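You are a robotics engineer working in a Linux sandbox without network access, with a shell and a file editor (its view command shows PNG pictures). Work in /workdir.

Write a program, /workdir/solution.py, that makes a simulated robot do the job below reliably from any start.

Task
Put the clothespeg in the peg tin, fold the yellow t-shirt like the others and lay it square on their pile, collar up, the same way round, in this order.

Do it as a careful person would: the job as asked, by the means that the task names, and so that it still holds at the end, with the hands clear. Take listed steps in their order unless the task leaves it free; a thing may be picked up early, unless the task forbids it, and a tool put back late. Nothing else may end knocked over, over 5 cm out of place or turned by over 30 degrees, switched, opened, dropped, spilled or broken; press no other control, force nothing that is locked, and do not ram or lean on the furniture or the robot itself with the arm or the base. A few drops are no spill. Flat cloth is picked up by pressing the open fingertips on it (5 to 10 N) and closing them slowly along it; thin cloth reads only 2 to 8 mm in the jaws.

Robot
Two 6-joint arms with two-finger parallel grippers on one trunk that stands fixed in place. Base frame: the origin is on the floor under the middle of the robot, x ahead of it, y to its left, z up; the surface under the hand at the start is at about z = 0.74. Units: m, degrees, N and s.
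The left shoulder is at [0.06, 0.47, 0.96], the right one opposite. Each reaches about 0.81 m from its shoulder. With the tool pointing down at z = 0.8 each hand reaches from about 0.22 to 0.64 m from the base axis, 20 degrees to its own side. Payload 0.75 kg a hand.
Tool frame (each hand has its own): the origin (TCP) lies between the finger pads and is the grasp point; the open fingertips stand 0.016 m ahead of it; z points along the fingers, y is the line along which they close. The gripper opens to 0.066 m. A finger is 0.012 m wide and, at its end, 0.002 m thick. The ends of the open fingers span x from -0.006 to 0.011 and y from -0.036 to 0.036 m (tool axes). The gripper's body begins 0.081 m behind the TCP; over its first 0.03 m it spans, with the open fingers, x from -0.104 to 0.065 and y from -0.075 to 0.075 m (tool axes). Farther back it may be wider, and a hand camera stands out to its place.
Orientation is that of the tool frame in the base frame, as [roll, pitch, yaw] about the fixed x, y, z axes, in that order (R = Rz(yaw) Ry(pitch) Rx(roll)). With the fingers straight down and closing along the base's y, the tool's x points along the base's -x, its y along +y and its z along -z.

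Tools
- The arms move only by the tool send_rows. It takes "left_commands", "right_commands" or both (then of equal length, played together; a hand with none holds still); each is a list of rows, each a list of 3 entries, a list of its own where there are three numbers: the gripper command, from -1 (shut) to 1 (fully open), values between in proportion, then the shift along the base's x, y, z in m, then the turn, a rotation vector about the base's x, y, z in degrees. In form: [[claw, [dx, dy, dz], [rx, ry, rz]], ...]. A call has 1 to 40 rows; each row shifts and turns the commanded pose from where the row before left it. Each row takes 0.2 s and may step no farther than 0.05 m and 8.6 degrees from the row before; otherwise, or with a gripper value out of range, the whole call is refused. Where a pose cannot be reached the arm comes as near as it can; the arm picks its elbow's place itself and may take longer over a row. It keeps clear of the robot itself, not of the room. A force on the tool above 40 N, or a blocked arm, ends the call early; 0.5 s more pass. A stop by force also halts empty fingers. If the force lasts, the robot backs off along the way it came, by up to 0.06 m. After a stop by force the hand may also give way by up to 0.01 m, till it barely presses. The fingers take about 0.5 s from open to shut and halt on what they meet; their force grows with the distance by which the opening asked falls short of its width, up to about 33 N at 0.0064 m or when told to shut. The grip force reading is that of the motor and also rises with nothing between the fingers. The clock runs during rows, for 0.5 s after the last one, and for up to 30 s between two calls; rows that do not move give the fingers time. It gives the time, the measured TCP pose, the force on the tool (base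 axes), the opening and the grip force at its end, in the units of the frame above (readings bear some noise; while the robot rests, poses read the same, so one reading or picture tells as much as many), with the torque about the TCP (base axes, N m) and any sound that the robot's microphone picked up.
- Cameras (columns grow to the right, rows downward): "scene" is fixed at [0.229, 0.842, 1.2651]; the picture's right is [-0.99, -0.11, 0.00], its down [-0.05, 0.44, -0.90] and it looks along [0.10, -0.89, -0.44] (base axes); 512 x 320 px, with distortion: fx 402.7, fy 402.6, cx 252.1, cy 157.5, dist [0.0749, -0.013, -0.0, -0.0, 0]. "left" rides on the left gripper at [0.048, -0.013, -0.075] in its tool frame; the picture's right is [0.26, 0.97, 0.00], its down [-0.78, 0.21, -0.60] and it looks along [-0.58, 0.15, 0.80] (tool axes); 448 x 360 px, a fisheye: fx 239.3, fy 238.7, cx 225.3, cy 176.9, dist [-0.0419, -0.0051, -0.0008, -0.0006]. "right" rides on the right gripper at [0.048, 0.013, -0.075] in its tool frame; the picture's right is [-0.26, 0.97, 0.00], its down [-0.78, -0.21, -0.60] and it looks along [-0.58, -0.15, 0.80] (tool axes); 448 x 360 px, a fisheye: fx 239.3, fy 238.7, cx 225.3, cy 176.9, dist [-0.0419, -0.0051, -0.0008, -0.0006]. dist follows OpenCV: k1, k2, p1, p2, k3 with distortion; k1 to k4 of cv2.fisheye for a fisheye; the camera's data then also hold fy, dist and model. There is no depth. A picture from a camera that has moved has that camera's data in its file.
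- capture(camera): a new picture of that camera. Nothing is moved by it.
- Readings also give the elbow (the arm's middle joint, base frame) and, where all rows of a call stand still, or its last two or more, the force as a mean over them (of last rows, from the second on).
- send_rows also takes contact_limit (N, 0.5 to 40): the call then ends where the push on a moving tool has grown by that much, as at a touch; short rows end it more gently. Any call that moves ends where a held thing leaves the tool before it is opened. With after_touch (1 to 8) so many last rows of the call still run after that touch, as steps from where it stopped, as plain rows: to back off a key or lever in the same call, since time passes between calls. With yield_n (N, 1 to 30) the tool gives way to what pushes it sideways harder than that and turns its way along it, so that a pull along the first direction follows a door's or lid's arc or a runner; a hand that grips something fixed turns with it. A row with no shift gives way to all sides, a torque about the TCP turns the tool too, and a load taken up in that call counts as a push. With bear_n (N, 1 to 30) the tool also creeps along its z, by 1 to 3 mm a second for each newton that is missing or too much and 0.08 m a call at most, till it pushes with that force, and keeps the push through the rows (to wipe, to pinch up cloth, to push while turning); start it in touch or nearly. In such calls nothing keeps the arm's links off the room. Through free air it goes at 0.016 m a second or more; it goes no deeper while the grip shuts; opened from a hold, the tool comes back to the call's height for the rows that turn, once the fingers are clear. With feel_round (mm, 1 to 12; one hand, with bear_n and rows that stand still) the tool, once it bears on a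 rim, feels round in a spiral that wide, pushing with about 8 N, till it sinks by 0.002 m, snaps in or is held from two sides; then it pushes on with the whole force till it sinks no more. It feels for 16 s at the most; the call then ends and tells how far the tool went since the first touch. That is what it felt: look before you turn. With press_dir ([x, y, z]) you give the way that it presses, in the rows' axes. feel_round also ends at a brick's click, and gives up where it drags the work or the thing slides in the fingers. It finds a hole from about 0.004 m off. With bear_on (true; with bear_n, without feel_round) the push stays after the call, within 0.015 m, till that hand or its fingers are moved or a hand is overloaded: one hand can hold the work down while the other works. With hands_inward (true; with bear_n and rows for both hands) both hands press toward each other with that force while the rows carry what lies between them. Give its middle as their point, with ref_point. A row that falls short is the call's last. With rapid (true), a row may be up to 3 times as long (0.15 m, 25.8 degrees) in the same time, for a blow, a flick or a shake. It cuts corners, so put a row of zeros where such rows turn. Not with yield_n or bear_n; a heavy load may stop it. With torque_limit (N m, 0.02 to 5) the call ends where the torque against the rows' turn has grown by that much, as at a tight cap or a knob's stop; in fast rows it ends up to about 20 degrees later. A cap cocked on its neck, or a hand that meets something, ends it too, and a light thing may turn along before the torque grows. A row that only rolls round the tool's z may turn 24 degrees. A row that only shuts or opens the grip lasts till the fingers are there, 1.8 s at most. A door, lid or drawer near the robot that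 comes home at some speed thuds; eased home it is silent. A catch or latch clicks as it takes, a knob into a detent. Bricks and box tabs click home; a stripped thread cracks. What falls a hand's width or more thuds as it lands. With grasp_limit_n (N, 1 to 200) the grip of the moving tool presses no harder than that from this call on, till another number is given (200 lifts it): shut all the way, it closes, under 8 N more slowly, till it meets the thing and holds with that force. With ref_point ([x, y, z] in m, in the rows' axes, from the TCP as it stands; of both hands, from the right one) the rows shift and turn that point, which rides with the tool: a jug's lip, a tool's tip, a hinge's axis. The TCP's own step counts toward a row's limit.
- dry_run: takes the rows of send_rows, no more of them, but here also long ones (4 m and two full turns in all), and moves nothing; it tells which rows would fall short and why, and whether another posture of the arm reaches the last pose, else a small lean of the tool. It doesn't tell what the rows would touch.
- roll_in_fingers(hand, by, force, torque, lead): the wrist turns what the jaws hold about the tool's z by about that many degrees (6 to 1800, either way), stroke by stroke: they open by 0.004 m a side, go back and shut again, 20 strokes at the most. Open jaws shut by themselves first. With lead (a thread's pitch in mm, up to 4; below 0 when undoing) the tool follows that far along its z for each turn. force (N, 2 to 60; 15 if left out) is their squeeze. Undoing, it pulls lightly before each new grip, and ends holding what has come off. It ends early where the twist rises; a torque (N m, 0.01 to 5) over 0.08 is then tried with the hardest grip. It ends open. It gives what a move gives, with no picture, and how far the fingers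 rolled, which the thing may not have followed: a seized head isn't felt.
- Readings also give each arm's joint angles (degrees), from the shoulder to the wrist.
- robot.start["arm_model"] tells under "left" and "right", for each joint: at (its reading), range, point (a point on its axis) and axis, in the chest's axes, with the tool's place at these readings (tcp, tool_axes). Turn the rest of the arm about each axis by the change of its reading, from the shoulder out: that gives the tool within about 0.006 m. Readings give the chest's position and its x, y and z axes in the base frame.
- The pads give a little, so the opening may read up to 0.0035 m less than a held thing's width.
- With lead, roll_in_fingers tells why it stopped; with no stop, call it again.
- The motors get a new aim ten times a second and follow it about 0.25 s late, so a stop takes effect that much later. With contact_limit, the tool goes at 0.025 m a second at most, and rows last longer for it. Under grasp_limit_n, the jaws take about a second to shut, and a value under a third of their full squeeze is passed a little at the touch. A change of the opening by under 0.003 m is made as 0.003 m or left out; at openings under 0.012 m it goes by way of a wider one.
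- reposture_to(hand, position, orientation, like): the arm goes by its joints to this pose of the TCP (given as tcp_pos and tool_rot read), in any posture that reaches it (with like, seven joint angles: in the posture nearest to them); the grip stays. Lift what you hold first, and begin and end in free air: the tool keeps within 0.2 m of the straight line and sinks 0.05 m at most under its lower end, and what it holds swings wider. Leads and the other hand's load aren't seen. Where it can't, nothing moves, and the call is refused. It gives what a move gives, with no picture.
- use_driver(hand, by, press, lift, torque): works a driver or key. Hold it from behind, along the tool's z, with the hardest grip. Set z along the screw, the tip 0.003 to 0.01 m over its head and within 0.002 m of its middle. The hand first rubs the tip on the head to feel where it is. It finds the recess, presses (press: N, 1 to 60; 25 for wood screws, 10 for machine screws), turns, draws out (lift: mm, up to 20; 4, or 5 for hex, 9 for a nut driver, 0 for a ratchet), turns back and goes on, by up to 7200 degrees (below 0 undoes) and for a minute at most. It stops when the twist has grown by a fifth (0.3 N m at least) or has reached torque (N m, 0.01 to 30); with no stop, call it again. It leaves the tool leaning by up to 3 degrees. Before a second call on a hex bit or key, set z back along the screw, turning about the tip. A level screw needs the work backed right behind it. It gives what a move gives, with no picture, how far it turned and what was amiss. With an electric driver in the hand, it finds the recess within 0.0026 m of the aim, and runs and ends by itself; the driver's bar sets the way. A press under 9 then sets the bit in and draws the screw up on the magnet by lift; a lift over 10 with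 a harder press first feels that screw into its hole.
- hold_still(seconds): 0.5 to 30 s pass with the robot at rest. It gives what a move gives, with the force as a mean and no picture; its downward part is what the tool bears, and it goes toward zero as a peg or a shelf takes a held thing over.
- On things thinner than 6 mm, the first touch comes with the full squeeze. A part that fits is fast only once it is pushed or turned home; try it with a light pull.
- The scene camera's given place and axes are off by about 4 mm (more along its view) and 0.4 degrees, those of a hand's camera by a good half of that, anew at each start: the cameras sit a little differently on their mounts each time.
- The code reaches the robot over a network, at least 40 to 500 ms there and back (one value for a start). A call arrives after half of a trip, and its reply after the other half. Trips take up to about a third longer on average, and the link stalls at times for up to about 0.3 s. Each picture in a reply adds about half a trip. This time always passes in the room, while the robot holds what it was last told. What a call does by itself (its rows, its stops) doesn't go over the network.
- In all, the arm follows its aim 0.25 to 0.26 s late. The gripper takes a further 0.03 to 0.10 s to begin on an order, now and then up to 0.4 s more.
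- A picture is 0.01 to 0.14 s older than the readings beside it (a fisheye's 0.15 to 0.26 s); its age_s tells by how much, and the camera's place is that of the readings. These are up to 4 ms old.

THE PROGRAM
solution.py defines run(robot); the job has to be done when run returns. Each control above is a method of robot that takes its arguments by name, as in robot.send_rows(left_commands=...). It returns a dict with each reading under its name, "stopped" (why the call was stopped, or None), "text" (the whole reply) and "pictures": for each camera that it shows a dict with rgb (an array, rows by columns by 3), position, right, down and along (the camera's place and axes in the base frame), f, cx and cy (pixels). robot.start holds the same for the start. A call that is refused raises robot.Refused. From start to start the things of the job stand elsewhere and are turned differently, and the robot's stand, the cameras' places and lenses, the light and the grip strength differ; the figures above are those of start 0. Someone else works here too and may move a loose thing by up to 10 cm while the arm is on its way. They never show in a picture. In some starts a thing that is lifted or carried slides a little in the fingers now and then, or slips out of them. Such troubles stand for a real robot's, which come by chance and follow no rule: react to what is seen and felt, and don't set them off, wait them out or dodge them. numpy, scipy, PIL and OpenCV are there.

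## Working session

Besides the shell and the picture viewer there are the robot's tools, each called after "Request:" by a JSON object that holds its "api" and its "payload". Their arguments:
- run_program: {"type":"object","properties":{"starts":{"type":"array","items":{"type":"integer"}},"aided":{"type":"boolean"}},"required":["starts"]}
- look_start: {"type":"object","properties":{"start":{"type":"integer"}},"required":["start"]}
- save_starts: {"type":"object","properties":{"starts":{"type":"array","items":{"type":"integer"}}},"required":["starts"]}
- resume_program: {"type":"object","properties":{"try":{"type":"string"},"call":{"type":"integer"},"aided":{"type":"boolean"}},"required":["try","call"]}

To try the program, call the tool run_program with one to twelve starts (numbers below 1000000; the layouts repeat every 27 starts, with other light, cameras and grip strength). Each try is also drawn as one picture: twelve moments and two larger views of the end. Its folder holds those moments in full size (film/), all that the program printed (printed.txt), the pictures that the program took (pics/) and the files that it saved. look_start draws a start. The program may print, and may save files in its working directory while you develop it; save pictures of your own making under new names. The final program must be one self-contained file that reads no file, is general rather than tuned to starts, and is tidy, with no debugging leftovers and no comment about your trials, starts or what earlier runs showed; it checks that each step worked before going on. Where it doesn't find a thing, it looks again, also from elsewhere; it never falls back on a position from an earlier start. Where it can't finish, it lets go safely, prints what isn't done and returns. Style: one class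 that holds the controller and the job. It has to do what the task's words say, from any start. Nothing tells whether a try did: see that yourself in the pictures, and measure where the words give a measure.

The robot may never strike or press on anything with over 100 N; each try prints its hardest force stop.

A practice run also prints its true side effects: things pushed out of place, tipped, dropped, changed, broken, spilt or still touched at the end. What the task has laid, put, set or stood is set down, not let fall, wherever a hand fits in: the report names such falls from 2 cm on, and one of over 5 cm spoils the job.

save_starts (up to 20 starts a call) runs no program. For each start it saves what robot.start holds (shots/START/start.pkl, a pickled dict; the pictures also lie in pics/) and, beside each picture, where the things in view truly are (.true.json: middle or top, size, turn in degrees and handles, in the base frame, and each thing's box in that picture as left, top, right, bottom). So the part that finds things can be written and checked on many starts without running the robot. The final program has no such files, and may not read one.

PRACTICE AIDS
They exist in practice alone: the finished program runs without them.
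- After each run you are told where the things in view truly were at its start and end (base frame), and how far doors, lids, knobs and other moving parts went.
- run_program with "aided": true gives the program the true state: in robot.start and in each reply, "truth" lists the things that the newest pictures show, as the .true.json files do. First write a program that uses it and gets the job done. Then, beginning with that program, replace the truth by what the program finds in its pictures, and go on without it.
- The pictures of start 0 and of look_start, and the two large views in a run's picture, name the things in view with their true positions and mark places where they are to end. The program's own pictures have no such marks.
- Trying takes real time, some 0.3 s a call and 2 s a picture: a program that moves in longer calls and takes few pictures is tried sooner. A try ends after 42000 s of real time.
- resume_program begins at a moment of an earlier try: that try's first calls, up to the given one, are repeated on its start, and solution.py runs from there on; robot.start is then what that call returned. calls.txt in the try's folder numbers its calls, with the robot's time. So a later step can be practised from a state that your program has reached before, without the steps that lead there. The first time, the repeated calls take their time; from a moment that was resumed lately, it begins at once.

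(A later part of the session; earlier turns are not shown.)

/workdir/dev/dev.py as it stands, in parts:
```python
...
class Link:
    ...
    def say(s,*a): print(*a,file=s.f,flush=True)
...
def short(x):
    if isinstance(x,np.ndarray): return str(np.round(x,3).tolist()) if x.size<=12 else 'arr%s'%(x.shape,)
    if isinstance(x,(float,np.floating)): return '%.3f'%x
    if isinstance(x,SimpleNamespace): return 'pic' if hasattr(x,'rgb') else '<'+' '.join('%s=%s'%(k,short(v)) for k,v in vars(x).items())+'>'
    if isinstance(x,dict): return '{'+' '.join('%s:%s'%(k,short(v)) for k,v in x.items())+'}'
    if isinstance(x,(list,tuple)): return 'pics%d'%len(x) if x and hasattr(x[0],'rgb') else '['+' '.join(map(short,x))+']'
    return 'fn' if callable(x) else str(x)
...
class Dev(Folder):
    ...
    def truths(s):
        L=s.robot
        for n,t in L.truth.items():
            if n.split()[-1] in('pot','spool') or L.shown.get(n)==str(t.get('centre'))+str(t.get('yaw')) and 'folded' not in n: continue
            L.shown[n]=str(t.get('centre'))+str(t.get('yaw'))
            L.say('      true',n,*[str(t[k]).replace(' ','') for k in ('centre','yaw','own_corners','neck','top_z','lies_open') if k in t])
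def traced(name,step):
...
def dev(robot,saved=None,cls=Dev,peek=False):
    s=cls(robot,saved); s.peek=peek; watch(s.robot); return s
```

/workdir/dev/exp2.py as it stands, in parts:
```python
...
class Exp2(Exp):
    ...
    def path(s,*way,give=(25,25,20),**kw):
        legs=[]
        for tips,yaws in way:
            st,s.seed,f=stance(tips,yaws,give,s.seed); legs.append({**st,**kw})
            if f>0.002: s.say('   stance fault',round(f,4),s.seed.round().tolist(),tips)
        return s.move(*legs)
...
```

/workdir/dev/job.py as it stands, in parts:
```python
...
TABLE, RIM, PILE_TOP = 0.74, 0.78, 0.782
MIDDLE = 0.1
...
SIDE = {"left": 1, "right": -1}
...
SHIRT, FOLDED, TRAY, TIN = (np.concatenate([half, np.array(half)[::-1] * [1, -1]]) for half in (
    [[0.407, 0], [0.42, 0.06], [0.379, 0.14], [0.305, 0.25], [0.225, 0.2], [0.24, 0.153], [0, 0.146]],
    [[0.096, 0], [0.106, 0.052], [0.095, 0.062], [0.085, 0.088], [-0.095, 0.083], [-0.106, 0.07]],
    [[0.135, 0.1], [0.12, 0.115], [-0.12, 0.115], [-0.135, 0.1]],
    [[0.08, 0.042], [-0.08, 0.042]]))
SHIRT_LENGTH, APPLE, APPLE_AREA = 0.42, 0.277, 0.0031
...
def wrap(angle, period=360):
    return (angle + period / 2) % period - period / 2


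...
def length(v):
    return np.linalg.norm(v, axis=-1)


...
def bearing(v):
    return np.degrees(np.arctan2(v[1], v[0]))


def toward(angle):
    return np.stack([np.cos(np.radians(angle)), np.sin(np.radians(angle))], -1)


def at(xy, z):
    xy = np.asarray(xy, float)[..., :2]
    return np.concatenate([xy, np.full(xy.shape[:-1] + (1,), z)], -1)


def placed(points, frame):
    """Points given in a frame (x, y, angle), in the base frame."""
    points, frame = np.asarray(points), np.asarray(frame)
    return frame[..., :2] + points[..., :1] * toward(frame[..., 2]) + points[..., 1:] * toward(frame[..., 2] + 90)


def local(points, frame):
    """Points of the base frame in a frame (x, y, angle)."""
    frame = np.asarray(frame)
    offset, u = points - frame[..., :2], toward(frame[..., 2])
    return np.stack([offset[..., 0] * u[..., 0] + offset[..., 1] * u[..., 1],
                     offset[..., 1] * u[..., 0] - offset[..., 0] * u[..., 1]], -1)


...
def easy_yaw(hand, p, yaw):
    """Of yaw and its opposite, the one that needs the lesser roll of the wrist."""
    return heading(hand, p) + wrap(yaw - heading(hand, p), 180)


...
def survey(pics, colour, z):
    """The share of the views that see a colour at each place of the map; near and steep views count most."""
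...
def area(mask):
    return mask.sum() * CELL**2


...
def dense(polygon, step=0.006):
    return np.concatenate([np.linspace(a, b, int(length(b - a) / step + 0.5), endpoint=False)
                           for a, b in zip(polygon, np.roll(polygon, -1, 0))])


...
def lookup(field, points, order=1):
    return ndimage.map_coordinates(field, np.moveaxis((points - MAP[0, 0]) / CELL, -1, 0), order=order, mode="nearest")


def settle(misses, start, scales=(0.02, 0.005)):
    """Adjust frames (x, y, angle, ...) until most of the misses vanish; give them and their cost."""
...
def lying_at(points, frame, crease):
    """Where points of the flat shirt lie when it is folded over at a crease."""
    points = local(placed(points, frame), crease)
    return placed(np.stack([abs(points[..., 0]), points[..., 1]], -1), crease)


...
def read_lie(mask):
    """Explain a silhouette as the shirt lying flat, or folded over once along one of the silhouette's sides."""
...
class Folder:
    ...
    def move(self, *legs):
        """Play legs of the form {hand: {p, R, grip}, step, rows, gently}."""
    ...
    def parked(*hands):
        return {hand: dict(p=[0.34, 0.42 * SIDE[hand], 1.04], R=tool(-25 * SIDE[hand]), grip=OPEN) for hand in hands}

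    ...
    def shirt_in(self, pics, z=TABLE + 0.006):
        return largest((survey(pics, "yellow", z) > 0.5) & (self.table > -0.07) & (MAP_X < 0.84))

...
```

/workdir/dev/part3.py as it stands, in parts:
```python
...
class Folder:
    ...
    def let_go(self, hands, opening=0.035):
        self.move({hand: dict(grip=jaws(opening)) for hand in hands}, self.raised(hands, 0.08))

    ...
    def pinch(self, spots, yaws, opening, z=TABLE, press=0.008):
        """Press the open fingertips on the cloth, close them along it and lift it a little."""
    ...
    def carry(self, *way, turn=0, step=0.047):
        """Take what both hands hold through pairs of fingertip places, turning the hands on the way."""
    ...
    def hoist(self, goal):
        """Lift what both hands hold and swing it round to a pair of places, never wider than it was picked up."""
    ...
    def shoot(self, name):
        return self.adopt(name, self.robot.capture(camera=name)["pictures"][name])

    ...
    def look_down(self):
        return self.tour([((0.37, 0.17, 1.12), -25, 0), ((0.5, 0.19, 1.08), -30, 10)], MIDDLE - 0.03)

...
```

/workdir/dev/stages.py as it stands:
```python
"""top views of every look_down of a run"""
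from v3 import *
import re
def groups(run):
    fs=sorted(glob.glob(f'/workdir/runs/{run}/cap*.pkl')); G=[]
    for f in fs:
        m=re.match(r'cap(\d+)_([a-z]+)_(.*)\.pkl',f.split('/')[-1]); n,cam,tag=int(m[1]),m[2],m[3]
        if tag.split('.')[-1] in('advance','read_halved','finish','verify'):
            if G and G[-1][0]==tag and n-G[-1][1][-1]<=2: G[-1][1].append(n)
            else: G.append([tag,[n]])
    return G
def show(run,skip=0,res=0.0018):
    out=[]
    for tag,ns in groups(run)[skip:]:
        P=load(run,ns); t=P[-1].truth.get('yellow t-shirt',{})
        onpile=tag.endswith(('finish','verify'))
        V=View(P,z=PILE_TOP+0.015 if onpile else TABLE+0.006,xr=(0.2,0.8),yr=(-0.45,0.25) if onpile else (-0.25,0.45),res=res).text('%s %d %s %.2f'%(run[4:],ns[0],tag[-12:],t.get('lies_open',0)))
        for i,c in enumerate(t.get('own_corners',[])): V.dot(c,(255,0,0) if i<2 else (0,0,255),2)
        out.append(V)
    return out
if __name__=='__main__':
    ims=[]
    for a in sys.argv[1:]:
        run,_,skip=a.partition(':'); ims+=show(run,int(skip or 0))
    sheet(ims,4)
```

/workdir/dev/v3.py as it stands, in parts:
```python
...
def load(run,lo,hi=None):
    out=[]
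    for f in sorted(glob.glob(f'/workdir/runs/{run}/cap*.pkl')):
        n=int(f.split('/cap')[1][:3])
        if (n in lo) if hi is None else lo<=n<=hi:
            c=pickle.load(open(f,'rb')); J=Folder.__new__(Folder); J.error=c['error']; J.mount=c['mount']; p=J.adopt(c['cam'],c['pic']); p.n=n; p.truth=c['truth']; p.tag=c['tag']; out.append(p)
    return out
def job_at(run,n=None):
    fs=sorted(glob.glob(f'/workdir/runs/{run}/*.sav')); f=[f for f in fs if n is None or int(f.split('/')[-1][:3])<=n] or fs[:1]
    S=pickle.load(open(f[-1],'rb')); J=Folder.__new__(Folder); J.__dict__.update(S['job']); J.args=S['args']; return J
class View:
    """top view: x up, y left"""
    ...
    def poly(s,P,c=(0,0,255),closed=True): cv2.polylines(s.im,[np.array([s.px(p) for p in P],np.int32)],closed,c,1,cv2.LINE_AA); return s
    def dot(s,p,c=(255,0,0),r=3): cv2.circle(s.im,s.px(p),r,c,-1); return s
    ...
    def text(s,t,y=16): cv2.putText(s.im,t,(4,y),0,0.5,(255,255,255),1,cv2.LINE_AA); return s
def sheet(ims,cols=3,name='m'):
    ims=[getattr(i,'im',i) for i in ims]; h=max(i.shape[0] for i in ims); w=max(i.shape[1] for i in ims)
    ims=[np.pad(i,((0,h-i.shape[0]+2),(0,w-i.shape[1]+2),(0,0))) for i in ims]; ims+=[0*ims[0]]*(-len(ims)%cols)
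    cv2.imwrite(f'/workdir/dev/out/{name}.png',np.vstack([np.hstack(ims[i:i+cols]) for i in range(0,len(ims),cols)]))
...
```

View /workdir/runs/016_start21/film.png

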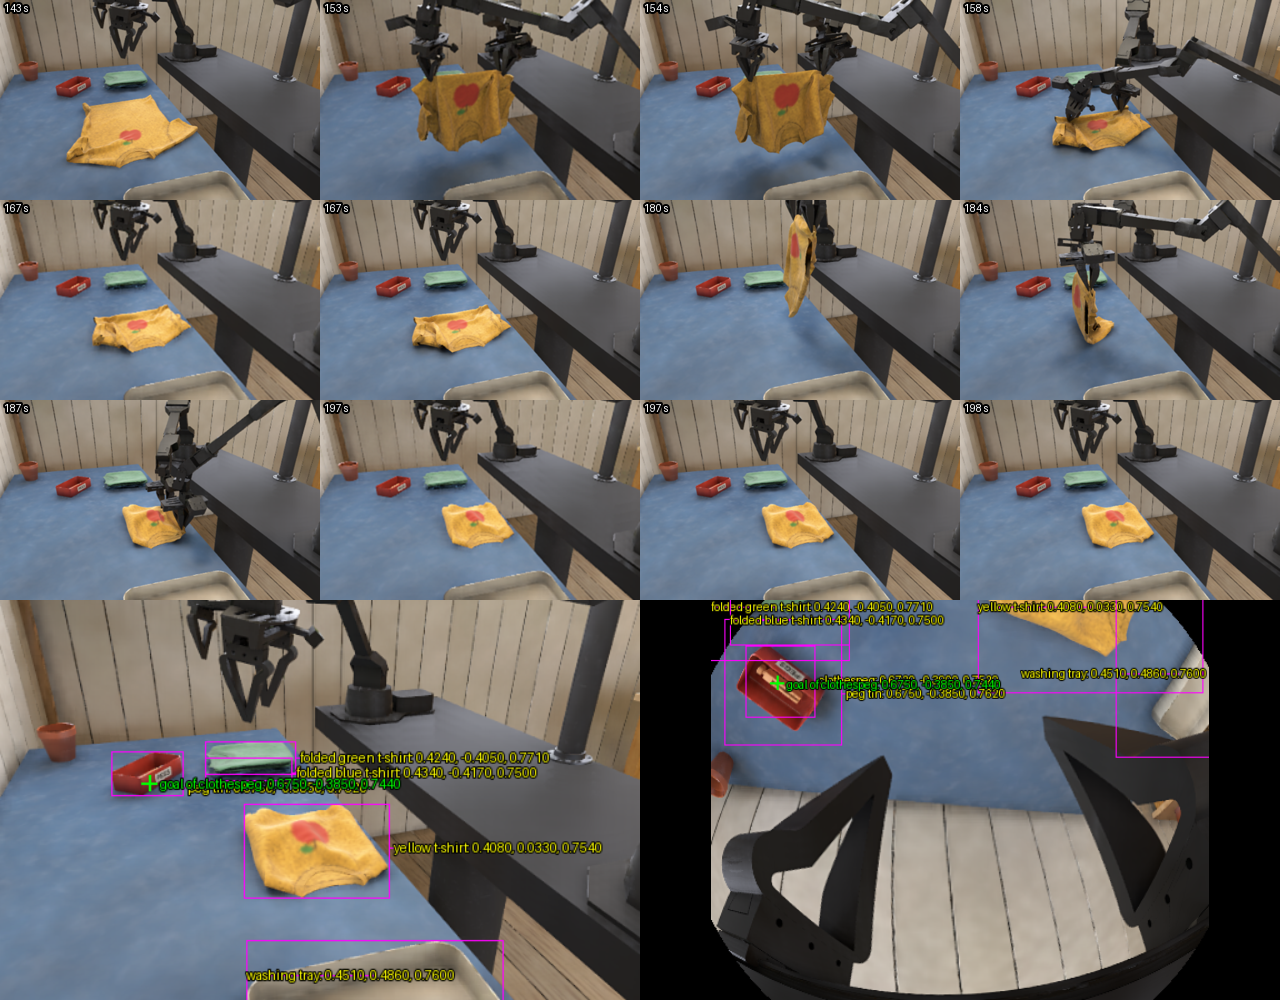

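View /workdir/runs/013_start21/film.png

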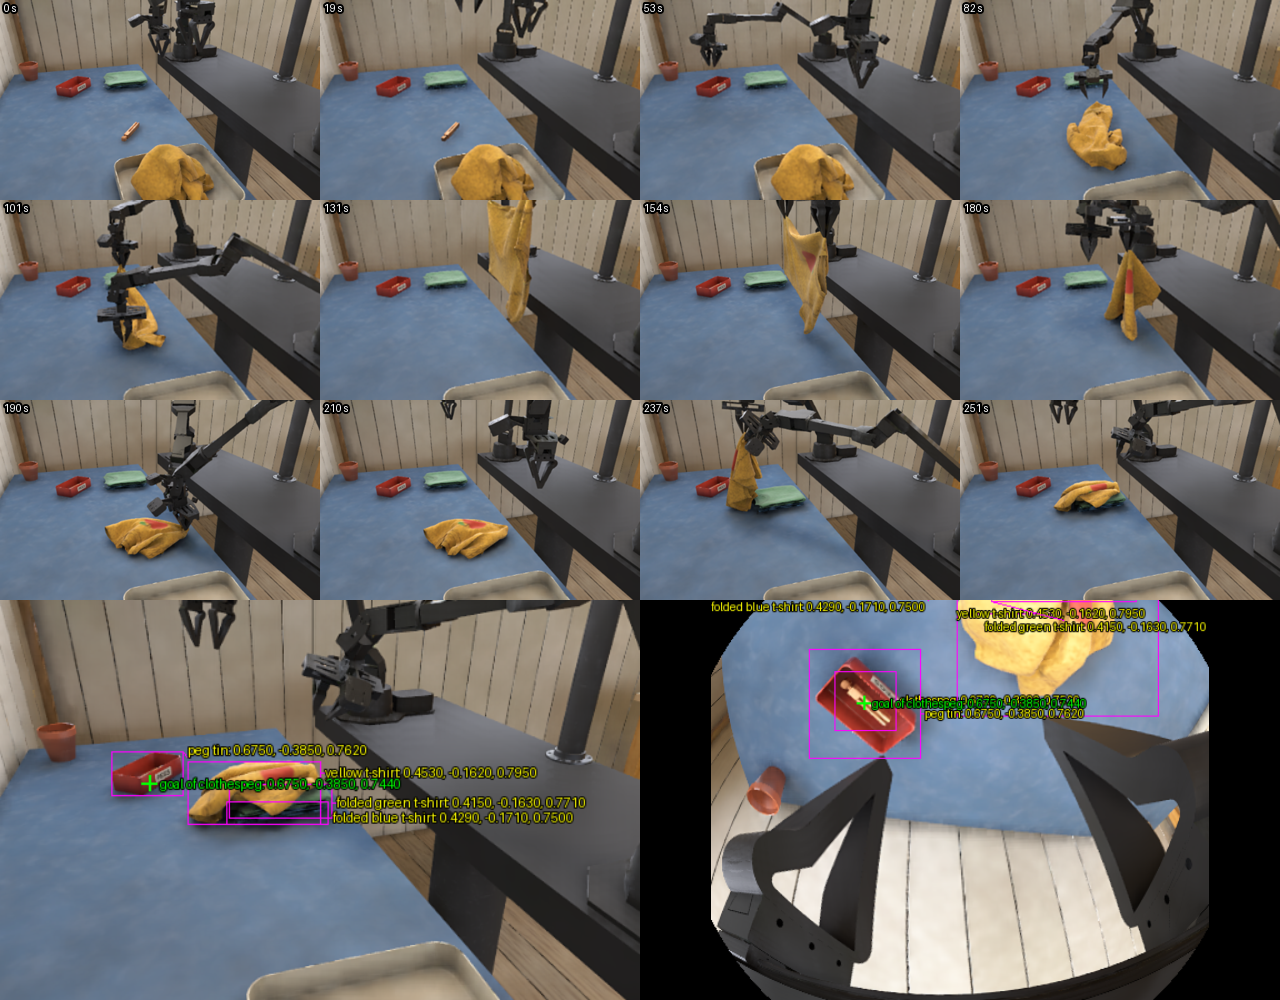

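```bash
cd /workdir/dev; cat > scenes.py <<'E'
from v3 import *
import re
def scenes(run,lo=0,hi=999,crop=(0,0,512,320),k=1.0):
    out=[]
    for f in sorted(glob.glob(f'/workdir/runs/{run}/cap*_scene_*.pkl')):
        n=int(f.split('/cap')[1][:3])
        if lo<=n<=hi and 'advance.pkl' not in f:
            c=pickle.load(open(f,'rb')); im=np.ascontiguousarray(c['pic']['rgb'][crop[1]:crop[3],crop[0]:crop[2],::-1]); im=cv2.resize(im,None,fx=k,fy=k,interpolation=cv2.INTER_CUBIC)
            cv2.putText(im,'%d %s'%(n,c['tag'][-20:]),(4,14),0,0.45,(255,255,255),1,cv2.LINE_AA); out.append(im)
    return out
if __name__=='__main__':
    ims=[]
    for a in sys.argv[1:]:
        run,lo,hi=a.split(':'); ims+=scenes(run,int(lo),int(hi),(30,0,400,300))
    sheet(ims,4)
E
python3 scenes.py 019_start0:110:200 019_start12:176:219
```

```text
(no output)
```

View /workdir/dev/out/m.png

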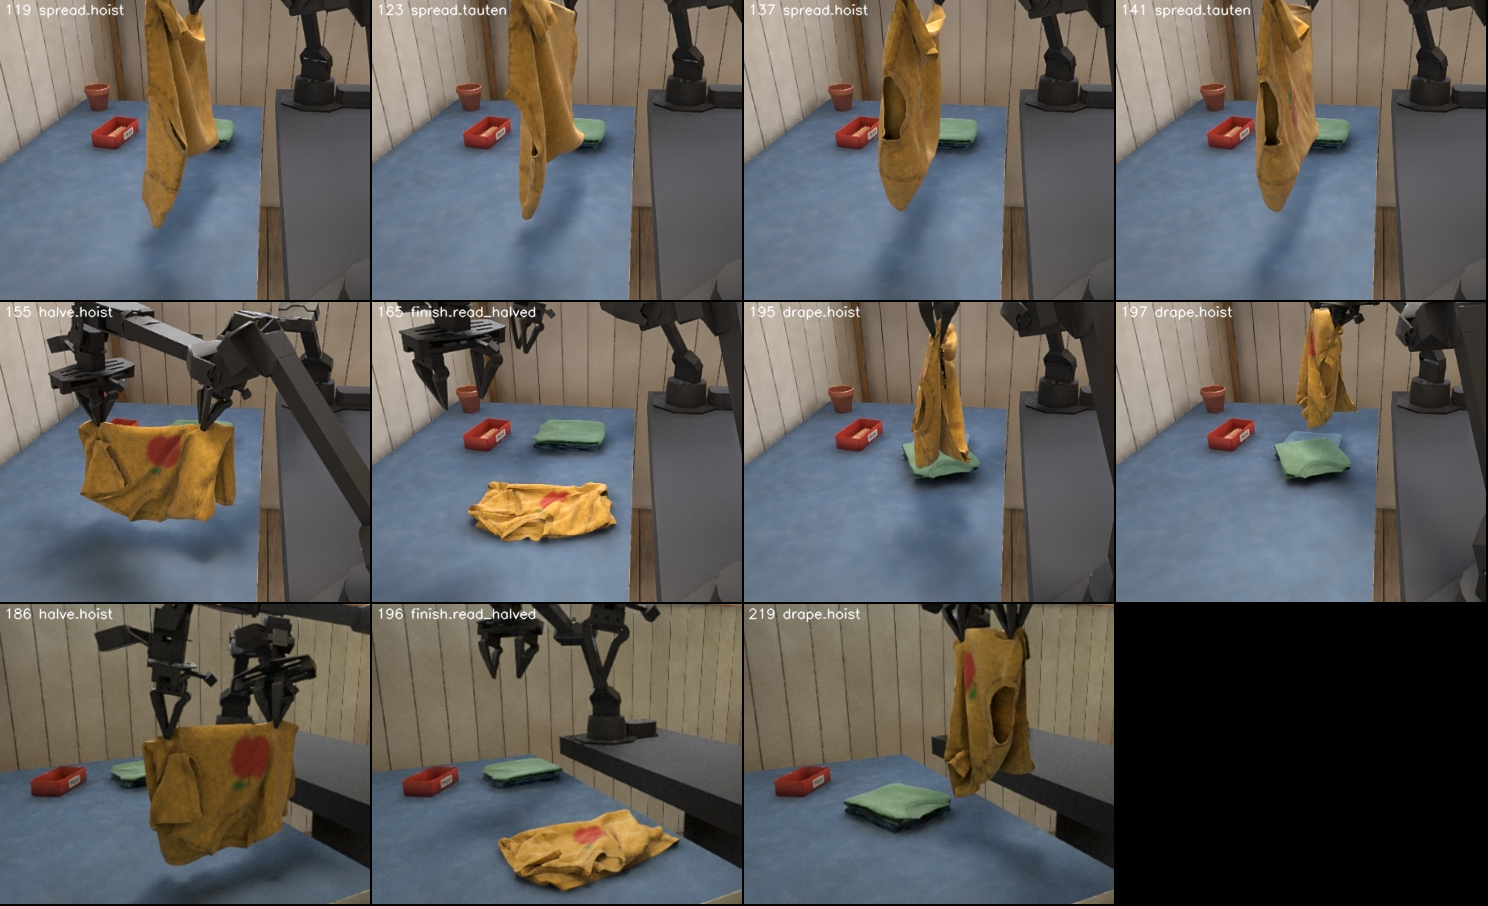

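```bash
cd /workdir/runs; ls 016_start21 | head -40 | tr '\n' ' '; grep -i "yellow\|bundle\|profile\|top" 016_start21/log.txt | cut -c1-260 | tail -12; python3 - <<'E'
import pickle,glob,cv2,numpy as np
fs=sorted(glob.glob('/workdir/runs/016_start21/cap*.pkl'))
ims=[]
for f in fs:
    c=pickle.load(open(f,'rb'))
    if c['cam']!='scene': ims.append(np.ascontiguousarray(c['pic']['rgb'][...,::-1]))
ims=ims[-8:]
c=[pickle.load(open(f,'rb')) for f in sorted(glob.glob('/workdir/runs/019_start0/cap*find_pile*.pkl'))[:1]+sorted(glob.glob('/workdir/runs/019_start0/cap20[35]*.pkl'))]
sel=[ims[0],ims[2],ims[4],ims[6],ims[5],ims[7]]+[np.ascontiguousarray(x['pic']['rgb'][...,::-1]) for x in c]
cv2.imwrite('/workdir/dev/out/m.png',np.vstack([np.hstack(sel[i:i+3]) for i in (0,3,6)]))
E
```

```text
bundle.sav calls.txt cap001_right_.pkl cap077_scene_wide.pkl cap079_scene_wide.pkl cap082_left_half.pkl cap083_right_half.pkl cap085_left_half.pkl cap086_right_half.pkl cap087_scene_half.pkl cap092_scene_tuck.pkl cap094_scene_tuck.pkl cap096_scene_tuck.pkl cap099_left_bundle.pkl cap100_right_bundle.pkl cap102_left_bundle.pkl cap103_right_bundle.pkl cap104_scene_bundle.pkl film film.png half.sav log.txt pics printed.txt solution.py    profile [0.186 0.418] [(0.19, np.float64(-0.053), np.float64(0.151)), (0.28, np.float64(-0.16), np.float64(0.172)), (0.34, np.float64(-0.166), np.float64(0.178)), (0.38, np.float64(-0.103), np.float64(0.129))]
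#98 bundle [192.8 s,14 rows,real 21]  | l [0.37,0.22,1.12] e[2,-2,-3] lean 1 F[-4,3,-3] w66.1 | r [0.37,-0.12,1.12] e[2,3,0] lean 1 F[-4,-5,-4] w66.1
#101 bundle [195.9 s,4 rows,real 4]  | l [0.52,0.24,1.08] e[1,-1,-5] lean 11 F[-6,3,-3] w66.1 | r [0.52,-0.14,1.08] e[1,1,-3] lean 17 F[-7,-5,-4] w66.1
   bundle [ 0.292    -0.069156] [0.504 0.18 ] [0.212    0.249156] 0.051808
saved bundle at call 104
```

View /workdir/dev/out/m.png

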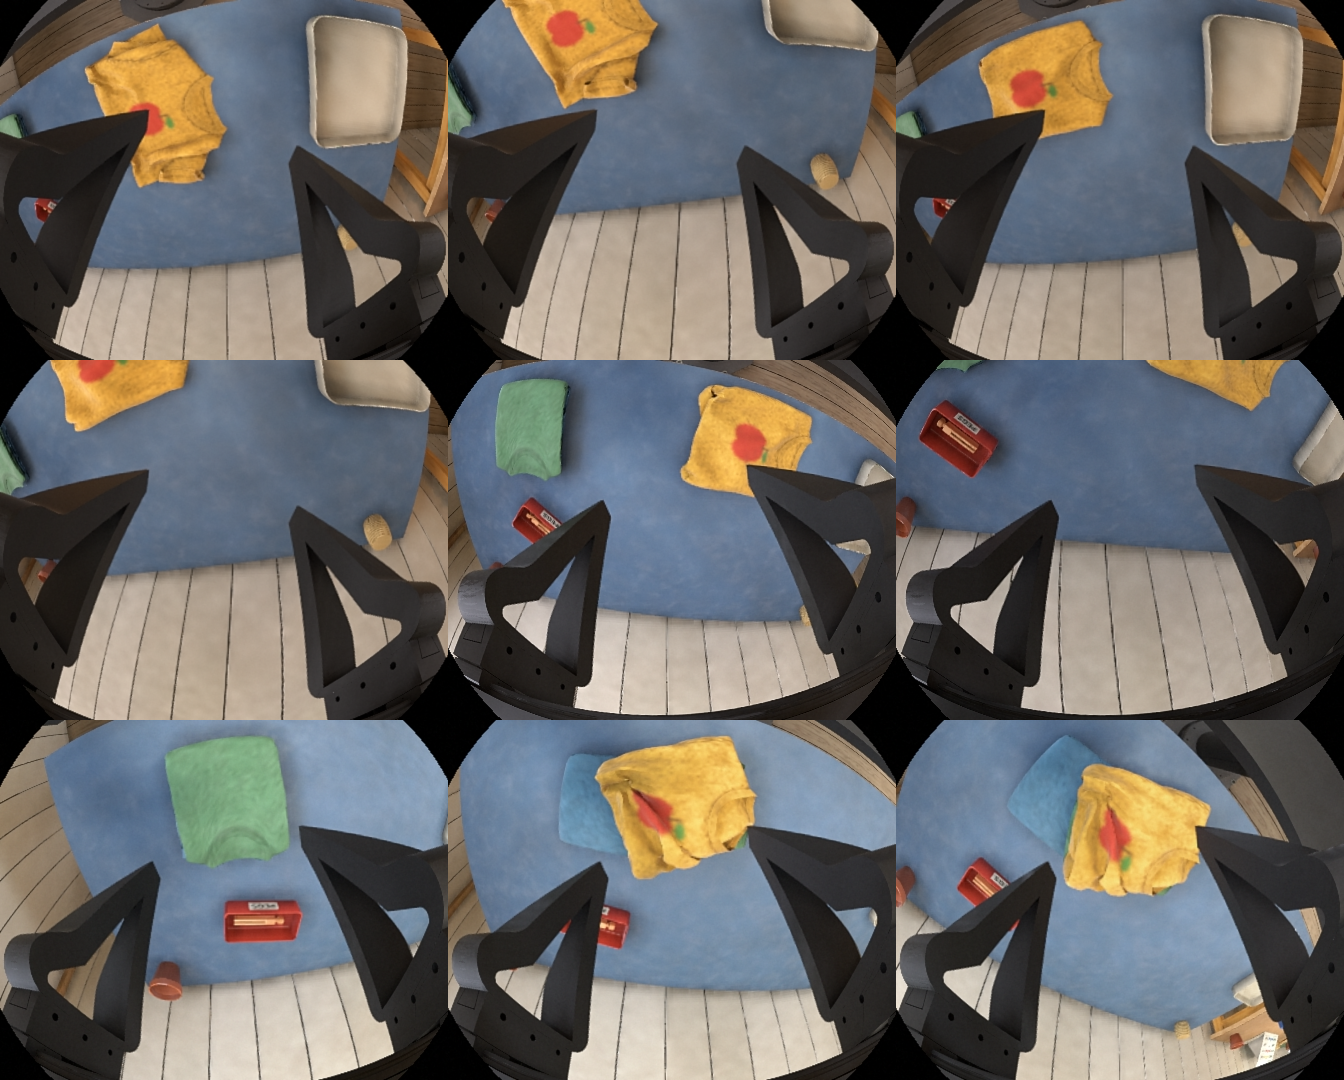

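```bash
cd /workdir/dev; cat > t_sh.py <<'E'
from stages import *
ims=[]
for run,k in (('019_start0',1),('019_start21',1),('019_start21',2),('019_start12',1)):
    tag,ns=groups(run)[k]; P=load(run,ns); J=job_at(run,ns[0]); m=J.shirt_in(P); lie=read_lie(m)
    V=View(P,TABLE+0.006,xr=(0.3,0.7),yr=(-0.2,0.42),res=0.0009).text('%s %.2f'%(run,lie.overlap))
    V.poly(lying_at(dense(SHIRT),lie.frame,lie.crease),(255,0,0))
    for s in (1,-1):
        V.dot(lying_at(np.array([[0.385,0.105*s]]),lie.frame,lie.crease)[0],(0,0,255))
    ims.append(V)
sheet(ims,2)
E
python3 t_sh.py; grep -h "^#\(4[0-9]\|8[0-9]\|10[0-9]\)" ../runs/019_start12/log.txt | cut -c1-70 | sed -n '1p;8p;9p;10p;14p;20p'
```

```text
#41 make_room.shift_tray [79.3 s,6 rows,real 6/247]  | l [0.412,0.19,0
#80 open_out.pinch [148.5 s,1 rows,real 29/1255]  | l [0.463,0.201,0.7
#81 open_out.hoist [151.1 s,8 rows,real 65/1320]  | l [0.42,0.331,1.09
#83 open_out.tauten [152.8 s,1 rows,real 33/1363]  | l [0.42,0.342,1.0
#88 advance [163.8 s,10 rows,real 9/1537]  | l [0.37,0.24,1.12] e[3,-3
```

View /workdir/dev/out/m.png

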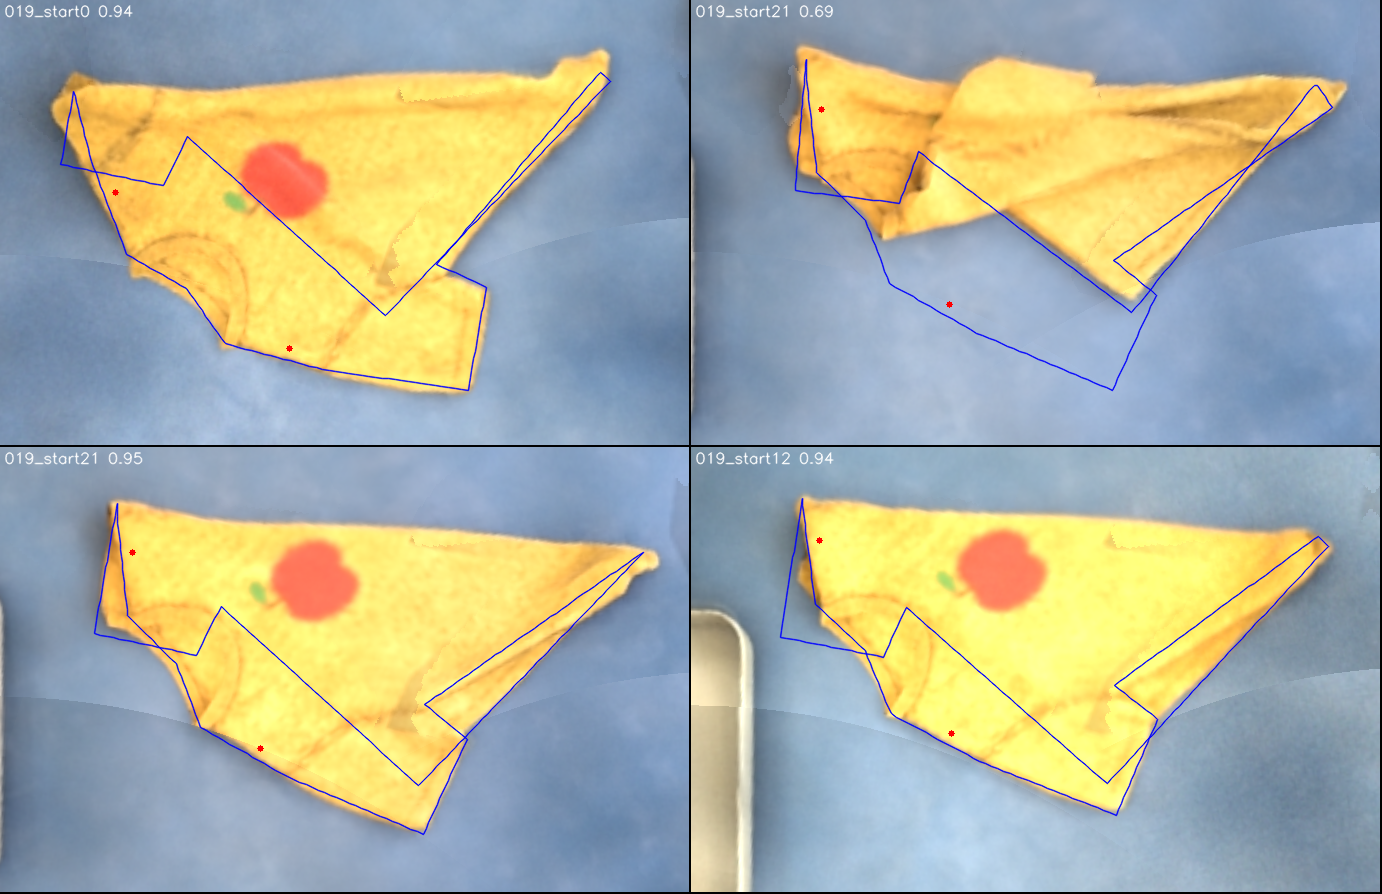

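```bash
cd /workdir/dev; cp part2.py part2_v1.py; cp part3.py part3_v1.py; cat > exp3.py <<'E'
from dev import *
import dev as D
def shoulder_spots(lie,across,inset=0.008):
    """Both shoulders' rims: place and outward direction."""
    out=[]
    top=dense(SHIRT); top=top[(top[:,0]>0.3)&(abs(top[:,1])<0.125)]
    flipped=local(placed([[0.39,0]],lie.frame),lie.crease)[0,0]<0
    frame=np.r_[lying_at([[0.39,0]],lie.frame,lie.crease)[0],0]
    a,b=lying_at([[0.39,0],[0.391,0]],lie.frame,lie.crease); ang=bearing(b-a)
    frame,_=settle(lambda x:lookup(lie.depth,placed(top-[0.39,0],x)),np.r_[a,ang],(0.01,0.004))
    share=np.mean(abs(lookup(lie.depth,placed(top-[0.39,0],frame)))<0.006)
    for side in (1,-1):
        line=placed(np.c_[np.linspace(-0.07,0.04,56),np.full(56,across*side)],frame); d=lookup(lie.depth,line)
        ok=np.flatnonzero(d>inset); out.append(line[ok[-1]] if len(ok) else None)
    return out,frame,share
class X(Dev):
    def peekview(s,tag):
        s.robot.tags.append('advance'); pics=s.look_down(); s.robot.tags.pop(); s.truths(); return pics
    def take_shoulders(s,across,goal,opening=0.036,inset=0.008):
        pics=s.peekview('x'); mask=s.shirt_in(pics); lie=read_lie(mask); spots,frame,share=shoulder_spots(lie,across,inset)
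        apple=area(mask&(survey(pics,'red',TABLE+0.006)>0.5)); s.robot.say('   shoulders',short(spots),short(frame),share,'apple',apple,'overlap',lie.overlap)
        spots=dict(zip(SIDE,sorted(spots,key=lambda p:-p@toward(70)))); line=bearing(spots['left']-spots['right']); turn=wrap(goal-line)
        yaws={h:easy_yaw(h,spots[h],line+0.6*turn)-0.6*turn for h in SIDE}
        s.pinch(spots,yaws,opening)
        hand=np.sign(wrap(frame[2]-line))*(1 if apple>0.5*APPLE_AREA else -1)
        return length(spots['left']-spots['right']),90*hand
    def lay_flat(s,span):
        near=max(0.345,s.edge+0.05)
        def pair(x,y,h): return {hd:np.array([x,y+SIDE[hd]*span/2,TABLE+h]) for hd in SIDE}
        s.hoist(pair(0.52,0.06,0.44)); s.carry(pair(0.705,0.01,0.41))
        s.shoot('scene'); s.carry(pair(0.66,0.02,0.335),pair(0.5,0.04,0.16),pair(near,0.05,0.022)); s.let_go(SIDE,0.03)
    def halve2(s,span,angle):
        def pair(along,h):
            mid=np.array([max(0.45,s.edge+0.15),MIDDLE-0.012])+(along-0.088)*toward(angle)
            return {hd:at(mid+[span/2*SIDE[hd],0],TABLE+h) for hd in SIDE}
        s.hoist(pair(0.17,0.43)); s.carry(pair(0.215,0.41)); s.shoot('scene')
        s.carry(pair(0.205,0.385),pair(0,0.195),step=0.035); s.shoot('scene')
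        s.carry(pair(0.1,0.13),pair(0.182,0.024),step=0.035); s.let_go(SIDE,0.03)
for n in ('take_shoulders','lay_flat','halve2'):
    setattr(Folder,n,getattr(X,n)); setattr(X,n,D.traced(n,True))
D.SAVED+=['take_shoulders']
E
ls ../runs/019_start12/*.sav; cat > ../solution.py <<'E'
import sys; sys.path.insert(0,'/workdir/dev')
from exp3 import *
def run(robot):
    s=dev(robot,'/workdir/runs/019_start12/087_advance.sav',X,peek=True)
    span,a=s.take_shoulders(0.125,90); s.lay_flat(span+0.005)
    span,a=s.take_shoulders(0.105,0); s.halve2(span+0.005,a)
    s.peekview('end')
E
```

```text
../runs/019_start12/031_make_room.sav
../runs/019_start12/049_advance.sav
../runs/019_start12/087_advance.sav
../runs/019_start12/094_return_pile.sav
../runs/019_start12/103_advance.sav
../runs/019_start12/110_return_pile.sav
../runs/019_start12/121_advance.sav
../runs/019_start12/128_return_pile.sav
../runs/019_start12/139_advance.sav
../runs/019_start12/146_return_pile.sav
../runs/019_start12/157_advance.sav
../runs/019_start12/164_return_pile.sav
../runs/019_start12/174_advance.sav
../runs/019_start12/181_return_pile.sav
../runs/019_start12/189_finish.sav
../runs/019_start12/196_fetch_pile.sav
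../runs/019_start12/214_drape.sav
```

Request:
{"api": "resume_program", "payload": {"try": "019_start12", "call": 87, "aided": true}}

```text
start 12: the program crashed; ended at 169 s after 7 calls; force stops 0; side effects: none; picture: runs/020_start12/film.png
truly, at the start (base frame, m): clothespeg middle [0.294, 0.069, 0.748], turned 95.0 degrees; wash tin top [0.624, -0.492, 0.744], turned -127.0 degrees; yellow t-shirt middle [0.418, 0.294, 0.777], its own corners (two of the hem, then the upper outer ends) [[0.403, 0.274, 0.745], [0.411, 0.325, 0.746], [0.384, 0.378, 0.745], [0.468, 0.247, 0.745]], the middle of its top edge [0.415, 0.32, 0.813], 18% lying open; washing tray middle [0.414, 0.302, 0.76], turned -91.0 degrees; folded green t-shirt middle [0.372, -0.459, 0.771], turned -87.0 degrees; folded blue t-shirt middle [0.385, -0.465, 0.75], turned -89.0 degrees
truly, at the end (base frame, m): clothespeg middle [0.623, -0.49, 0.752], turned 52.0 degrees; wash tin top [0.624, -0.492, 0.744], turned -127.0 degrees; yellow t-shirt middle [0.552, 0.102, 0.747], its own corners (two of the hem, then the upper outer ends) [[0.607, -0.147, 0.748], [0.45, 0.025, 0.742], [0.593, 0.321, 0.746], [0.376, 0.045, 0.742]], the middle of its top edge [0.508, 0.263, 0.742], 54% lying open; washing tray middle [0.412, 0.478, 0.76], turned -90.0 degrees
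Traceback (most recent call last):
  File "solution.py", line 5, in run
    span,a=s.take_shoulders(0.125,90); s.lay_flat(span+0.005)
           ~~~~~~~~~~~~~~~~^^^^^^^^^^
  File "/workdir/dev/dev.py", line 71, in g
    r=f(s,*a,**k)
  File "/workdir/dev/exp3.py", line 24, in take_shoulders
    s.pinch(spots,yaws,opening)
    ~~~~~~~^^^^^^^^^^^^^^^^^^^^
  File "/workdir/dev/dev.py", line 71, in g
    r=f(s,*a,**k)
  File "/workdir/dev/job.py", line 712, in pinch
    self.expect(plan.fault < 0.006, "the cloth is out of reach")
    ~~~~~~~~~~~^^^^^^^^^^^^^^^^^^^^^^^^^^^^^^^^^^^^^^^^^^^^^^^^^
  File "/workdir/dev/job.py", line 611, in expect
    raise RuntimeError(trouble)
RuntimeError: the cloth is out of reach
```

```bash
cd /workdir/runs; cat 020_start12/log.txt | cut -c1-250
```

```text
 > take_shoulders [0.125 90]
#88 take_shoulders.advance [163.8 s,10 rows,real 8/8]  | l [0.37,0.24,1.12] e[3,-3,-9] lean 2 F[-1,0,-3] w66.0 | r [0.37,-0.1,1.12] e[5,4,-9] lean 2 F[4,4,3] w66.0
#91 take_shoulders.advance [166.8 s,3 rows,real 5/18]  | l [0.5,0.26,1.08] e[-1,0,-4] lean 9 F[-5,3,-3] w66.0 | r [0.5,-0.12,1.08] e[0,0,-1] lean 16 F[-4,-4,-1] w66.0
      true clothespeg [0.623,-0.49,0.752] 52.0
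      true wash tin -127.0
      true yellow t-shirt [0.552,0.102,0.747] [[0.607,-0.147,0.748],[0.45,0.025,0.742],[0.593,0.321,0.746],[0.376,0.045,0.742]] [0.508,0.263,0.742] 0.77 0.54
      true washing tray [0.412,0.478,0.76] -90.0
      true peg tin [0.624,-0.492,0.762] -127.0
      true folded green t-shirt [0.372,-0.459,0.771] -87.0
      true folded blue t-shirt [0.385,-0.465,0.75] -89.0
   shoulders [[0.434, 0.168] [0.637, 0.314]] [0.527, 0.253, 126.205] 0.9777777777777777 apple 0.003136 overlap 0.9369643877356694
  > pinch [{left:[0.637, 0.314] right:[0.434, 0.168]} {left:35.746 right:35.746} 0.036]
   ! pinch the cloth is out of reach
  ! take_shoulders the cloth is out of reach
```

```bash
cd /workdir; cat > solution.py <<'E'
import sys; sys.path.insert(0,'/workdir/dev')
from exp3 import *
def run(robot):
    s=dev(robot,'/workdir/runs/019_start12/087_advance.sav',X,peek=True)
    p=np.array([0.395,0.075]); s.move(s.parked('right')); s.pinch({'left':p},{'left':-90},0.04)
    s.move({'left':dict(p=at(p+[-0.035,-0.095],0.785))}); s.let_go(['left'])
    span,a=s.take_shoulders(0.125,90); s.lay_flat(span+0.005)
    span,a=s.take_shoulders(0.105,0); s.halve2(span+0.005,a)
    s.peekview('end')
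E
```

```text
(no output)
```

Request:
{"api": "resume_program", "payload": {"try": "019_start12", "call": 87, "aided": true}}

```text
start 12: the program ran to its end; ended at 243 s after 47 calls; force stops 0; side effects: none; picture: runs/021_start12/film.png
truly, at the start (base frame, m): clothespeg middle [0.294, 0.069, 0.748], turned 95.0 degrees; wash tin top [0.624, -0.492, 0.744], turned -127.0 degrees; yellow t-shirt middle [0.418, 0.294, 0.777], its own corners (two of the hem, then the upper outer ends) [[0.403, 0.274, 0.745], [0.411, 0.325, 0.746], [0.384, 0.378, 0.745], [0.468, 0.247, 0.745]], the middle of its top edge [0.415, 0.32, 0.813], 18% lying open; washing tray middle [0.414, 0.302, 0.76], turned -91.0 degrees; folded green t-shirt middle [0.372, -0.459, 0.771], turned -87.0 degrees; folded blue t-shirt middle [0.385, -0.465, 0.75], turned -89.0 degrees
truly, at the end (base frame, m): clothespeg middle [0.623, -0.49, 0.752], turned 52.0 degrees; wash tin top [0.624, -0.492, 0.744], turned -127.0 degrees; yellow t-shirt middle [0.439, 0.109, 0.749], its own corners (two of the hem, then the upper outer ends) [[0.302, 0.215, 0.745], [0.577, 0.185, 0.752], [0.643, 0.119, 0.742], [0.345, 0.067, 0.762]], the middle of its top edge [0.448, 0.202, 0.753], 48% lying open; washing tray middle [0.412, 0.478, 0.76], turned -90.0 degrees
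```

```bash
cd /workdir/dev; cat > both.py <<'E'
from stages import *
from scenes import scenes
ims=[]
for a in sys.argv[1:]:
    run,_,skip=a.partition(':'); ims+=show(run,int(skip or 0),0.0018)+scenes(run,0,999,(20,0,408,320))
sheet(ims,4)
E
python3 both.py 021_start12; grep -v "true [cwfp]" ../runs/021_start12/log.txt | cut -c1-230 | sed 's/real [0-9]*\/\([0-9]*\)/t\1/'
```

```text
#88  [163.6 s,9 rows,t6]  | r [0.34,-0.42,1.04] e[2,3,3] lean 1 F[4,1,2] w66.0
 > pinch [{left:[0.395, 0.075]} {left:-90} 0.040]
#89 pinch [166.6 s,10 rows,t11]  | l [0.395,0.075,0.801] e[-1,-1,4] lean 2 F[0,0,1] w39.9
#90 pinch [169.0 s,5 rows,t39]  | l [0.394,0.078,0.747] e[3,-2,11] lean 1 F[-1,2,12] w2.2
#91 pinch [170.1 s,1 rows,t63]  | l [0.394,0.078,0.793] e[-3,5,-12] lean 2 F[3,-3,-2] w2.2
#92  [171.6 s,3 rows,t98]  | l [0.36,-0.02,0.785] e[-3,5,-4] lean 2 F[-6,7,2] w2.2
#93  [173.3 s,3 rows,t117]  | l [0.36,-0.02,0.865] e[-4,6,-21] lean 3 F[-1,1,-2] w35.2
 > take_shoulders [0.125 90]
#94 take_shoulders.advance [175.8 s,8 rows,t122]  | l [0.37,0.24,1.12] e[4,-4,-9] lean 1 F[0,0,-3] w66.0 | r [0.37,-0.1,1.12] e[3,-1,0] lean 3 F[-4,-6,-5] w66.0
#97 take_shoulders.advance [178.6 s,3 rows,t131]  | l [0.5,0.26,1.08] e[-1,1,-2] lean 9 F[-6,3,-2] w66.0 | r [0.5,-0.12,1.08] e[-2,0,1] lean 16 F[-5,-4,-2] w66.0
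      true yellow t-shirt [0.513,0.075,0.747] [[0.613,-0.15,0.744],[0.442,0.009,0.742],[0.56,0.319,0.747],[0.346,-0.048,0.742]] [0.409,0.198,0.742] 0.782 0.58
   shoulders [[0.367, 0.079] [0.508, 0.285]] [0.426, 0.19, 145.747] 1.0 apple 0.002784 overlap 0.9478260869565217
  > pinch [{left:[0.508, 0.285] right:[0.367, 0.079]} {left:-124.253 right:55.747} 0.036]
#101 take_shoulders.pinch [185.6 s,14 rows,t147]  | l [0.508,0.285,0.801] e[0,-3,5] lean 2 F[2,-1,2] w36.0 | r [0.365,0.076,0.801] e[1,-3,4] lean 11 F[0,0,1] w36.0
#102 take_shoulders.pinch [187.5 s,5 rows,t165]  | l [0.505,0.289,0.747] e[3,-4,11] lean 1 F[1,0,11] w3.7 | r [0.363,0.077,0.747] e[5,-3,10] lean 11 F[-4,-8,10] w3.6
#103 take_shoulders.pinch [189.1 s,1 rows,t189]  | l [0.505,0.289,0.793] e[-5,-1,-10] lean 3 F[4,-2,-3] w2.2 | r [0.363,0.077,0.793] e[0,-9,-18] lean 9 F[4,5,-3] w2.0
  = take_shoulders [0.250 90.000] (cpu 1.8)
 > lay_flat [0.255]
  > hoist [{left:[0.52, 0.188, 1.18] right:[0.52, -0.068, 1.18]}]
#104 lay_flat.hoist [192.6 s,12 rows,t233]  | l [0.514,0.193,1.194] e[7,0,-9] lean 29 F[-4,1,-5] w2.2 | r [0.513,-0.077,1.191] e[5,5,-9] lean 44 F[-3,-2,-4] w2.0
#106 lay_flat [195.6 s,6 rows,t267]  | l [0.692,0.144,1.156] e[3,-5,-13] lean 65 F[-9,4,-4] w2.2 | r [0.692,-0.124,1.155] e[1,4,-8] lean 68 F[-3,-2,-1] w2.0
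#108 lay_flat [200.3 s,15 rows,t331]  | l [0.345,0.178,0.778] e[-1,2,-3] lean 2 F[3,-3,-2] w2.2 | r [0.345,-0.078,0.778] e[0,-2,-5] lean 2 F[3,5,-2] w2.0
#109 lay_flat [202.5 s,3 rows,t351]  | l [0.345,0.178,0.858] e[-3,5,-7] lean 3 F[-1,1,-2] w30.3 | r [0.345,-0.078,0.858] e[-2,-5,-11] lean 3 F[0,0,-3] w29.9
 > take_shoulders [0.105 0]
#110 take_shoulders.advance [205.3 s,9 rows,t356]  | l [0.37,0.24,1.12] e[1,-2,-1] lean 1 F[-4,3,-4] w66.0 | r [0.37,-0.1,1.12] e[-2,3,1] lean 3 F[-4,-6,-5] w66.0
#113 take_shoulders.advance [208.0 s,3 rows,t363]  | l [0.5,0.26,1.08] e[0,1,-1] lean 9 F[-5,3,-2] w66.0 | r [0.5,-0.12,1.08] e[-2,1,-1] lean 16 F[-5,-4,-2] w66.0
      true yellow t-shirt [0.499,0.034,0.744] [[0.71,-0.129,0.755],[0.708,0.148,0.751],[0.403,0.276,0.749],[0.443,-0.113,0.756]] [0.308,0.043,0.742] 0.768 0.89
   shoulders [[0.335, -0.059] [0.329, 0.151]] [0.329, 0.046, -177.842] 1.0 apple 0.0030399999999999997 overlap 0.9077732320280538
  > pinch [{left:[0.329, 0.151] right:[0.335, -0.059]} {left:91.613 right:91.613} 0.036]
#117 take_shoulders.pinch [215.8 s,17 rows,t384]  | l [0.329,0.151,0.801] e[1,0,6] lean 2 F[1,0,1] w36.0 | r [0.335,-0.059,0.801] e[2,-2,6] lean 1 F[1,1,2] w36.0
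#118 take_shoulders.pinch [218.2 s,5 rows,t410]  | l [0.326,0.153,0.747] e[4,-1,11] lean 1 F[0,2,12] w4.9 | r [0.331,-0.059,0.747] e[4,0,10] lean 1 F[0,0,10] w4.3
#119 take_shoulders.pinch [219.8 s,1 rows,t435]  | l [0.326,0.153,0.793] e[-3,2,-4] lean 2 F[2,-3,-1] w2.0 | r [0.331,-0.059,0.793] e[-2,-6,-8] lean 3 F[1,3,-3] w2.4
  = take_shoulders [0.210 90.000] (cpu 1.8)
 > halve2 [0.215 90.000]
  > hoist [{left:[0.558, 0.17, 1.17] right:[0.342, 0.17, 1.17]}]
#120 halve2.hoist [225.1 s,20 rows,t513]  | l [0.548,0.173,1.183] e[6,-3,-16] lean 36 F[4,-2,1] w2.0 | r [0.337,0.157,1.177] e[2,4,-11] lean 63 F[-2,-6,-2] w2.2
#122 halve2 [227.0 s,2 rows,t543]  | l [0.55,0.217,1.164] e[5,-3,-7] lean 29 F[0,0,-1] w2.0 | r [0.337,0.201,1.155] e[6,2,-14] lean 72 F[-4,-9,-4] w2.2
#124 halve2 [230.8 s,10 rows,t587]  | l [0.551,0.005,0.948] e[-1,2,-9] lean 32 F[-8,8,-1] w2.0 | r [0.342,-0.0,0.951] e[-2,1,1] lean 1 F[-3,-2,0] w2.2
#126 halve2 [234.2 s,8 rows,t634]  | l [0.558,0.182,0.78] e[-2,1,0] lean 1 F[1,-2,2] w2.0 | r [0.338,0.174,0.777] e[2,-6,-4] lean 35 F[-2,-5,2] w2.2
#127 halve2 [236.1 s,3 rows,t661]  | l [0.558,0.182,0.86] e[-6,3,-22] lean 2 F[-1,1,-2] w30.1 | r [0.338,0.174,0.857] e[0,-7,-28] lean 34 F[2,2,-3] w30.3
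#128 advance [238.8 s,9 rows,t666]  | l [0.37,0.24,1.12] e[8,-3,-9] lean 2 F[-1,0,-2] w66.0 | r [0.37,-0.1,1.12] e[4,6,-11] lean 2 F[1,1,-1] w66.0
#131 advance [241.5 s,3 rows,t675]  | l [0.5,0.26,1.08] e[0,-1,-4] lean 9 F[-5,2,-3] w66.0 | r [0.5,-0.12,1.08] e[0,1,2] lean 16 F[-3,-2,0] w66.0
      true yellow t-shirt [0.439,0.109,0.749] [[0.302,0.215,0.745],[0.577,0.185,0.752],[0.643,0.119,0.742],[0.345,0.067,0.762]] [0.448,0.202,0.753] 0.777 0.48
```

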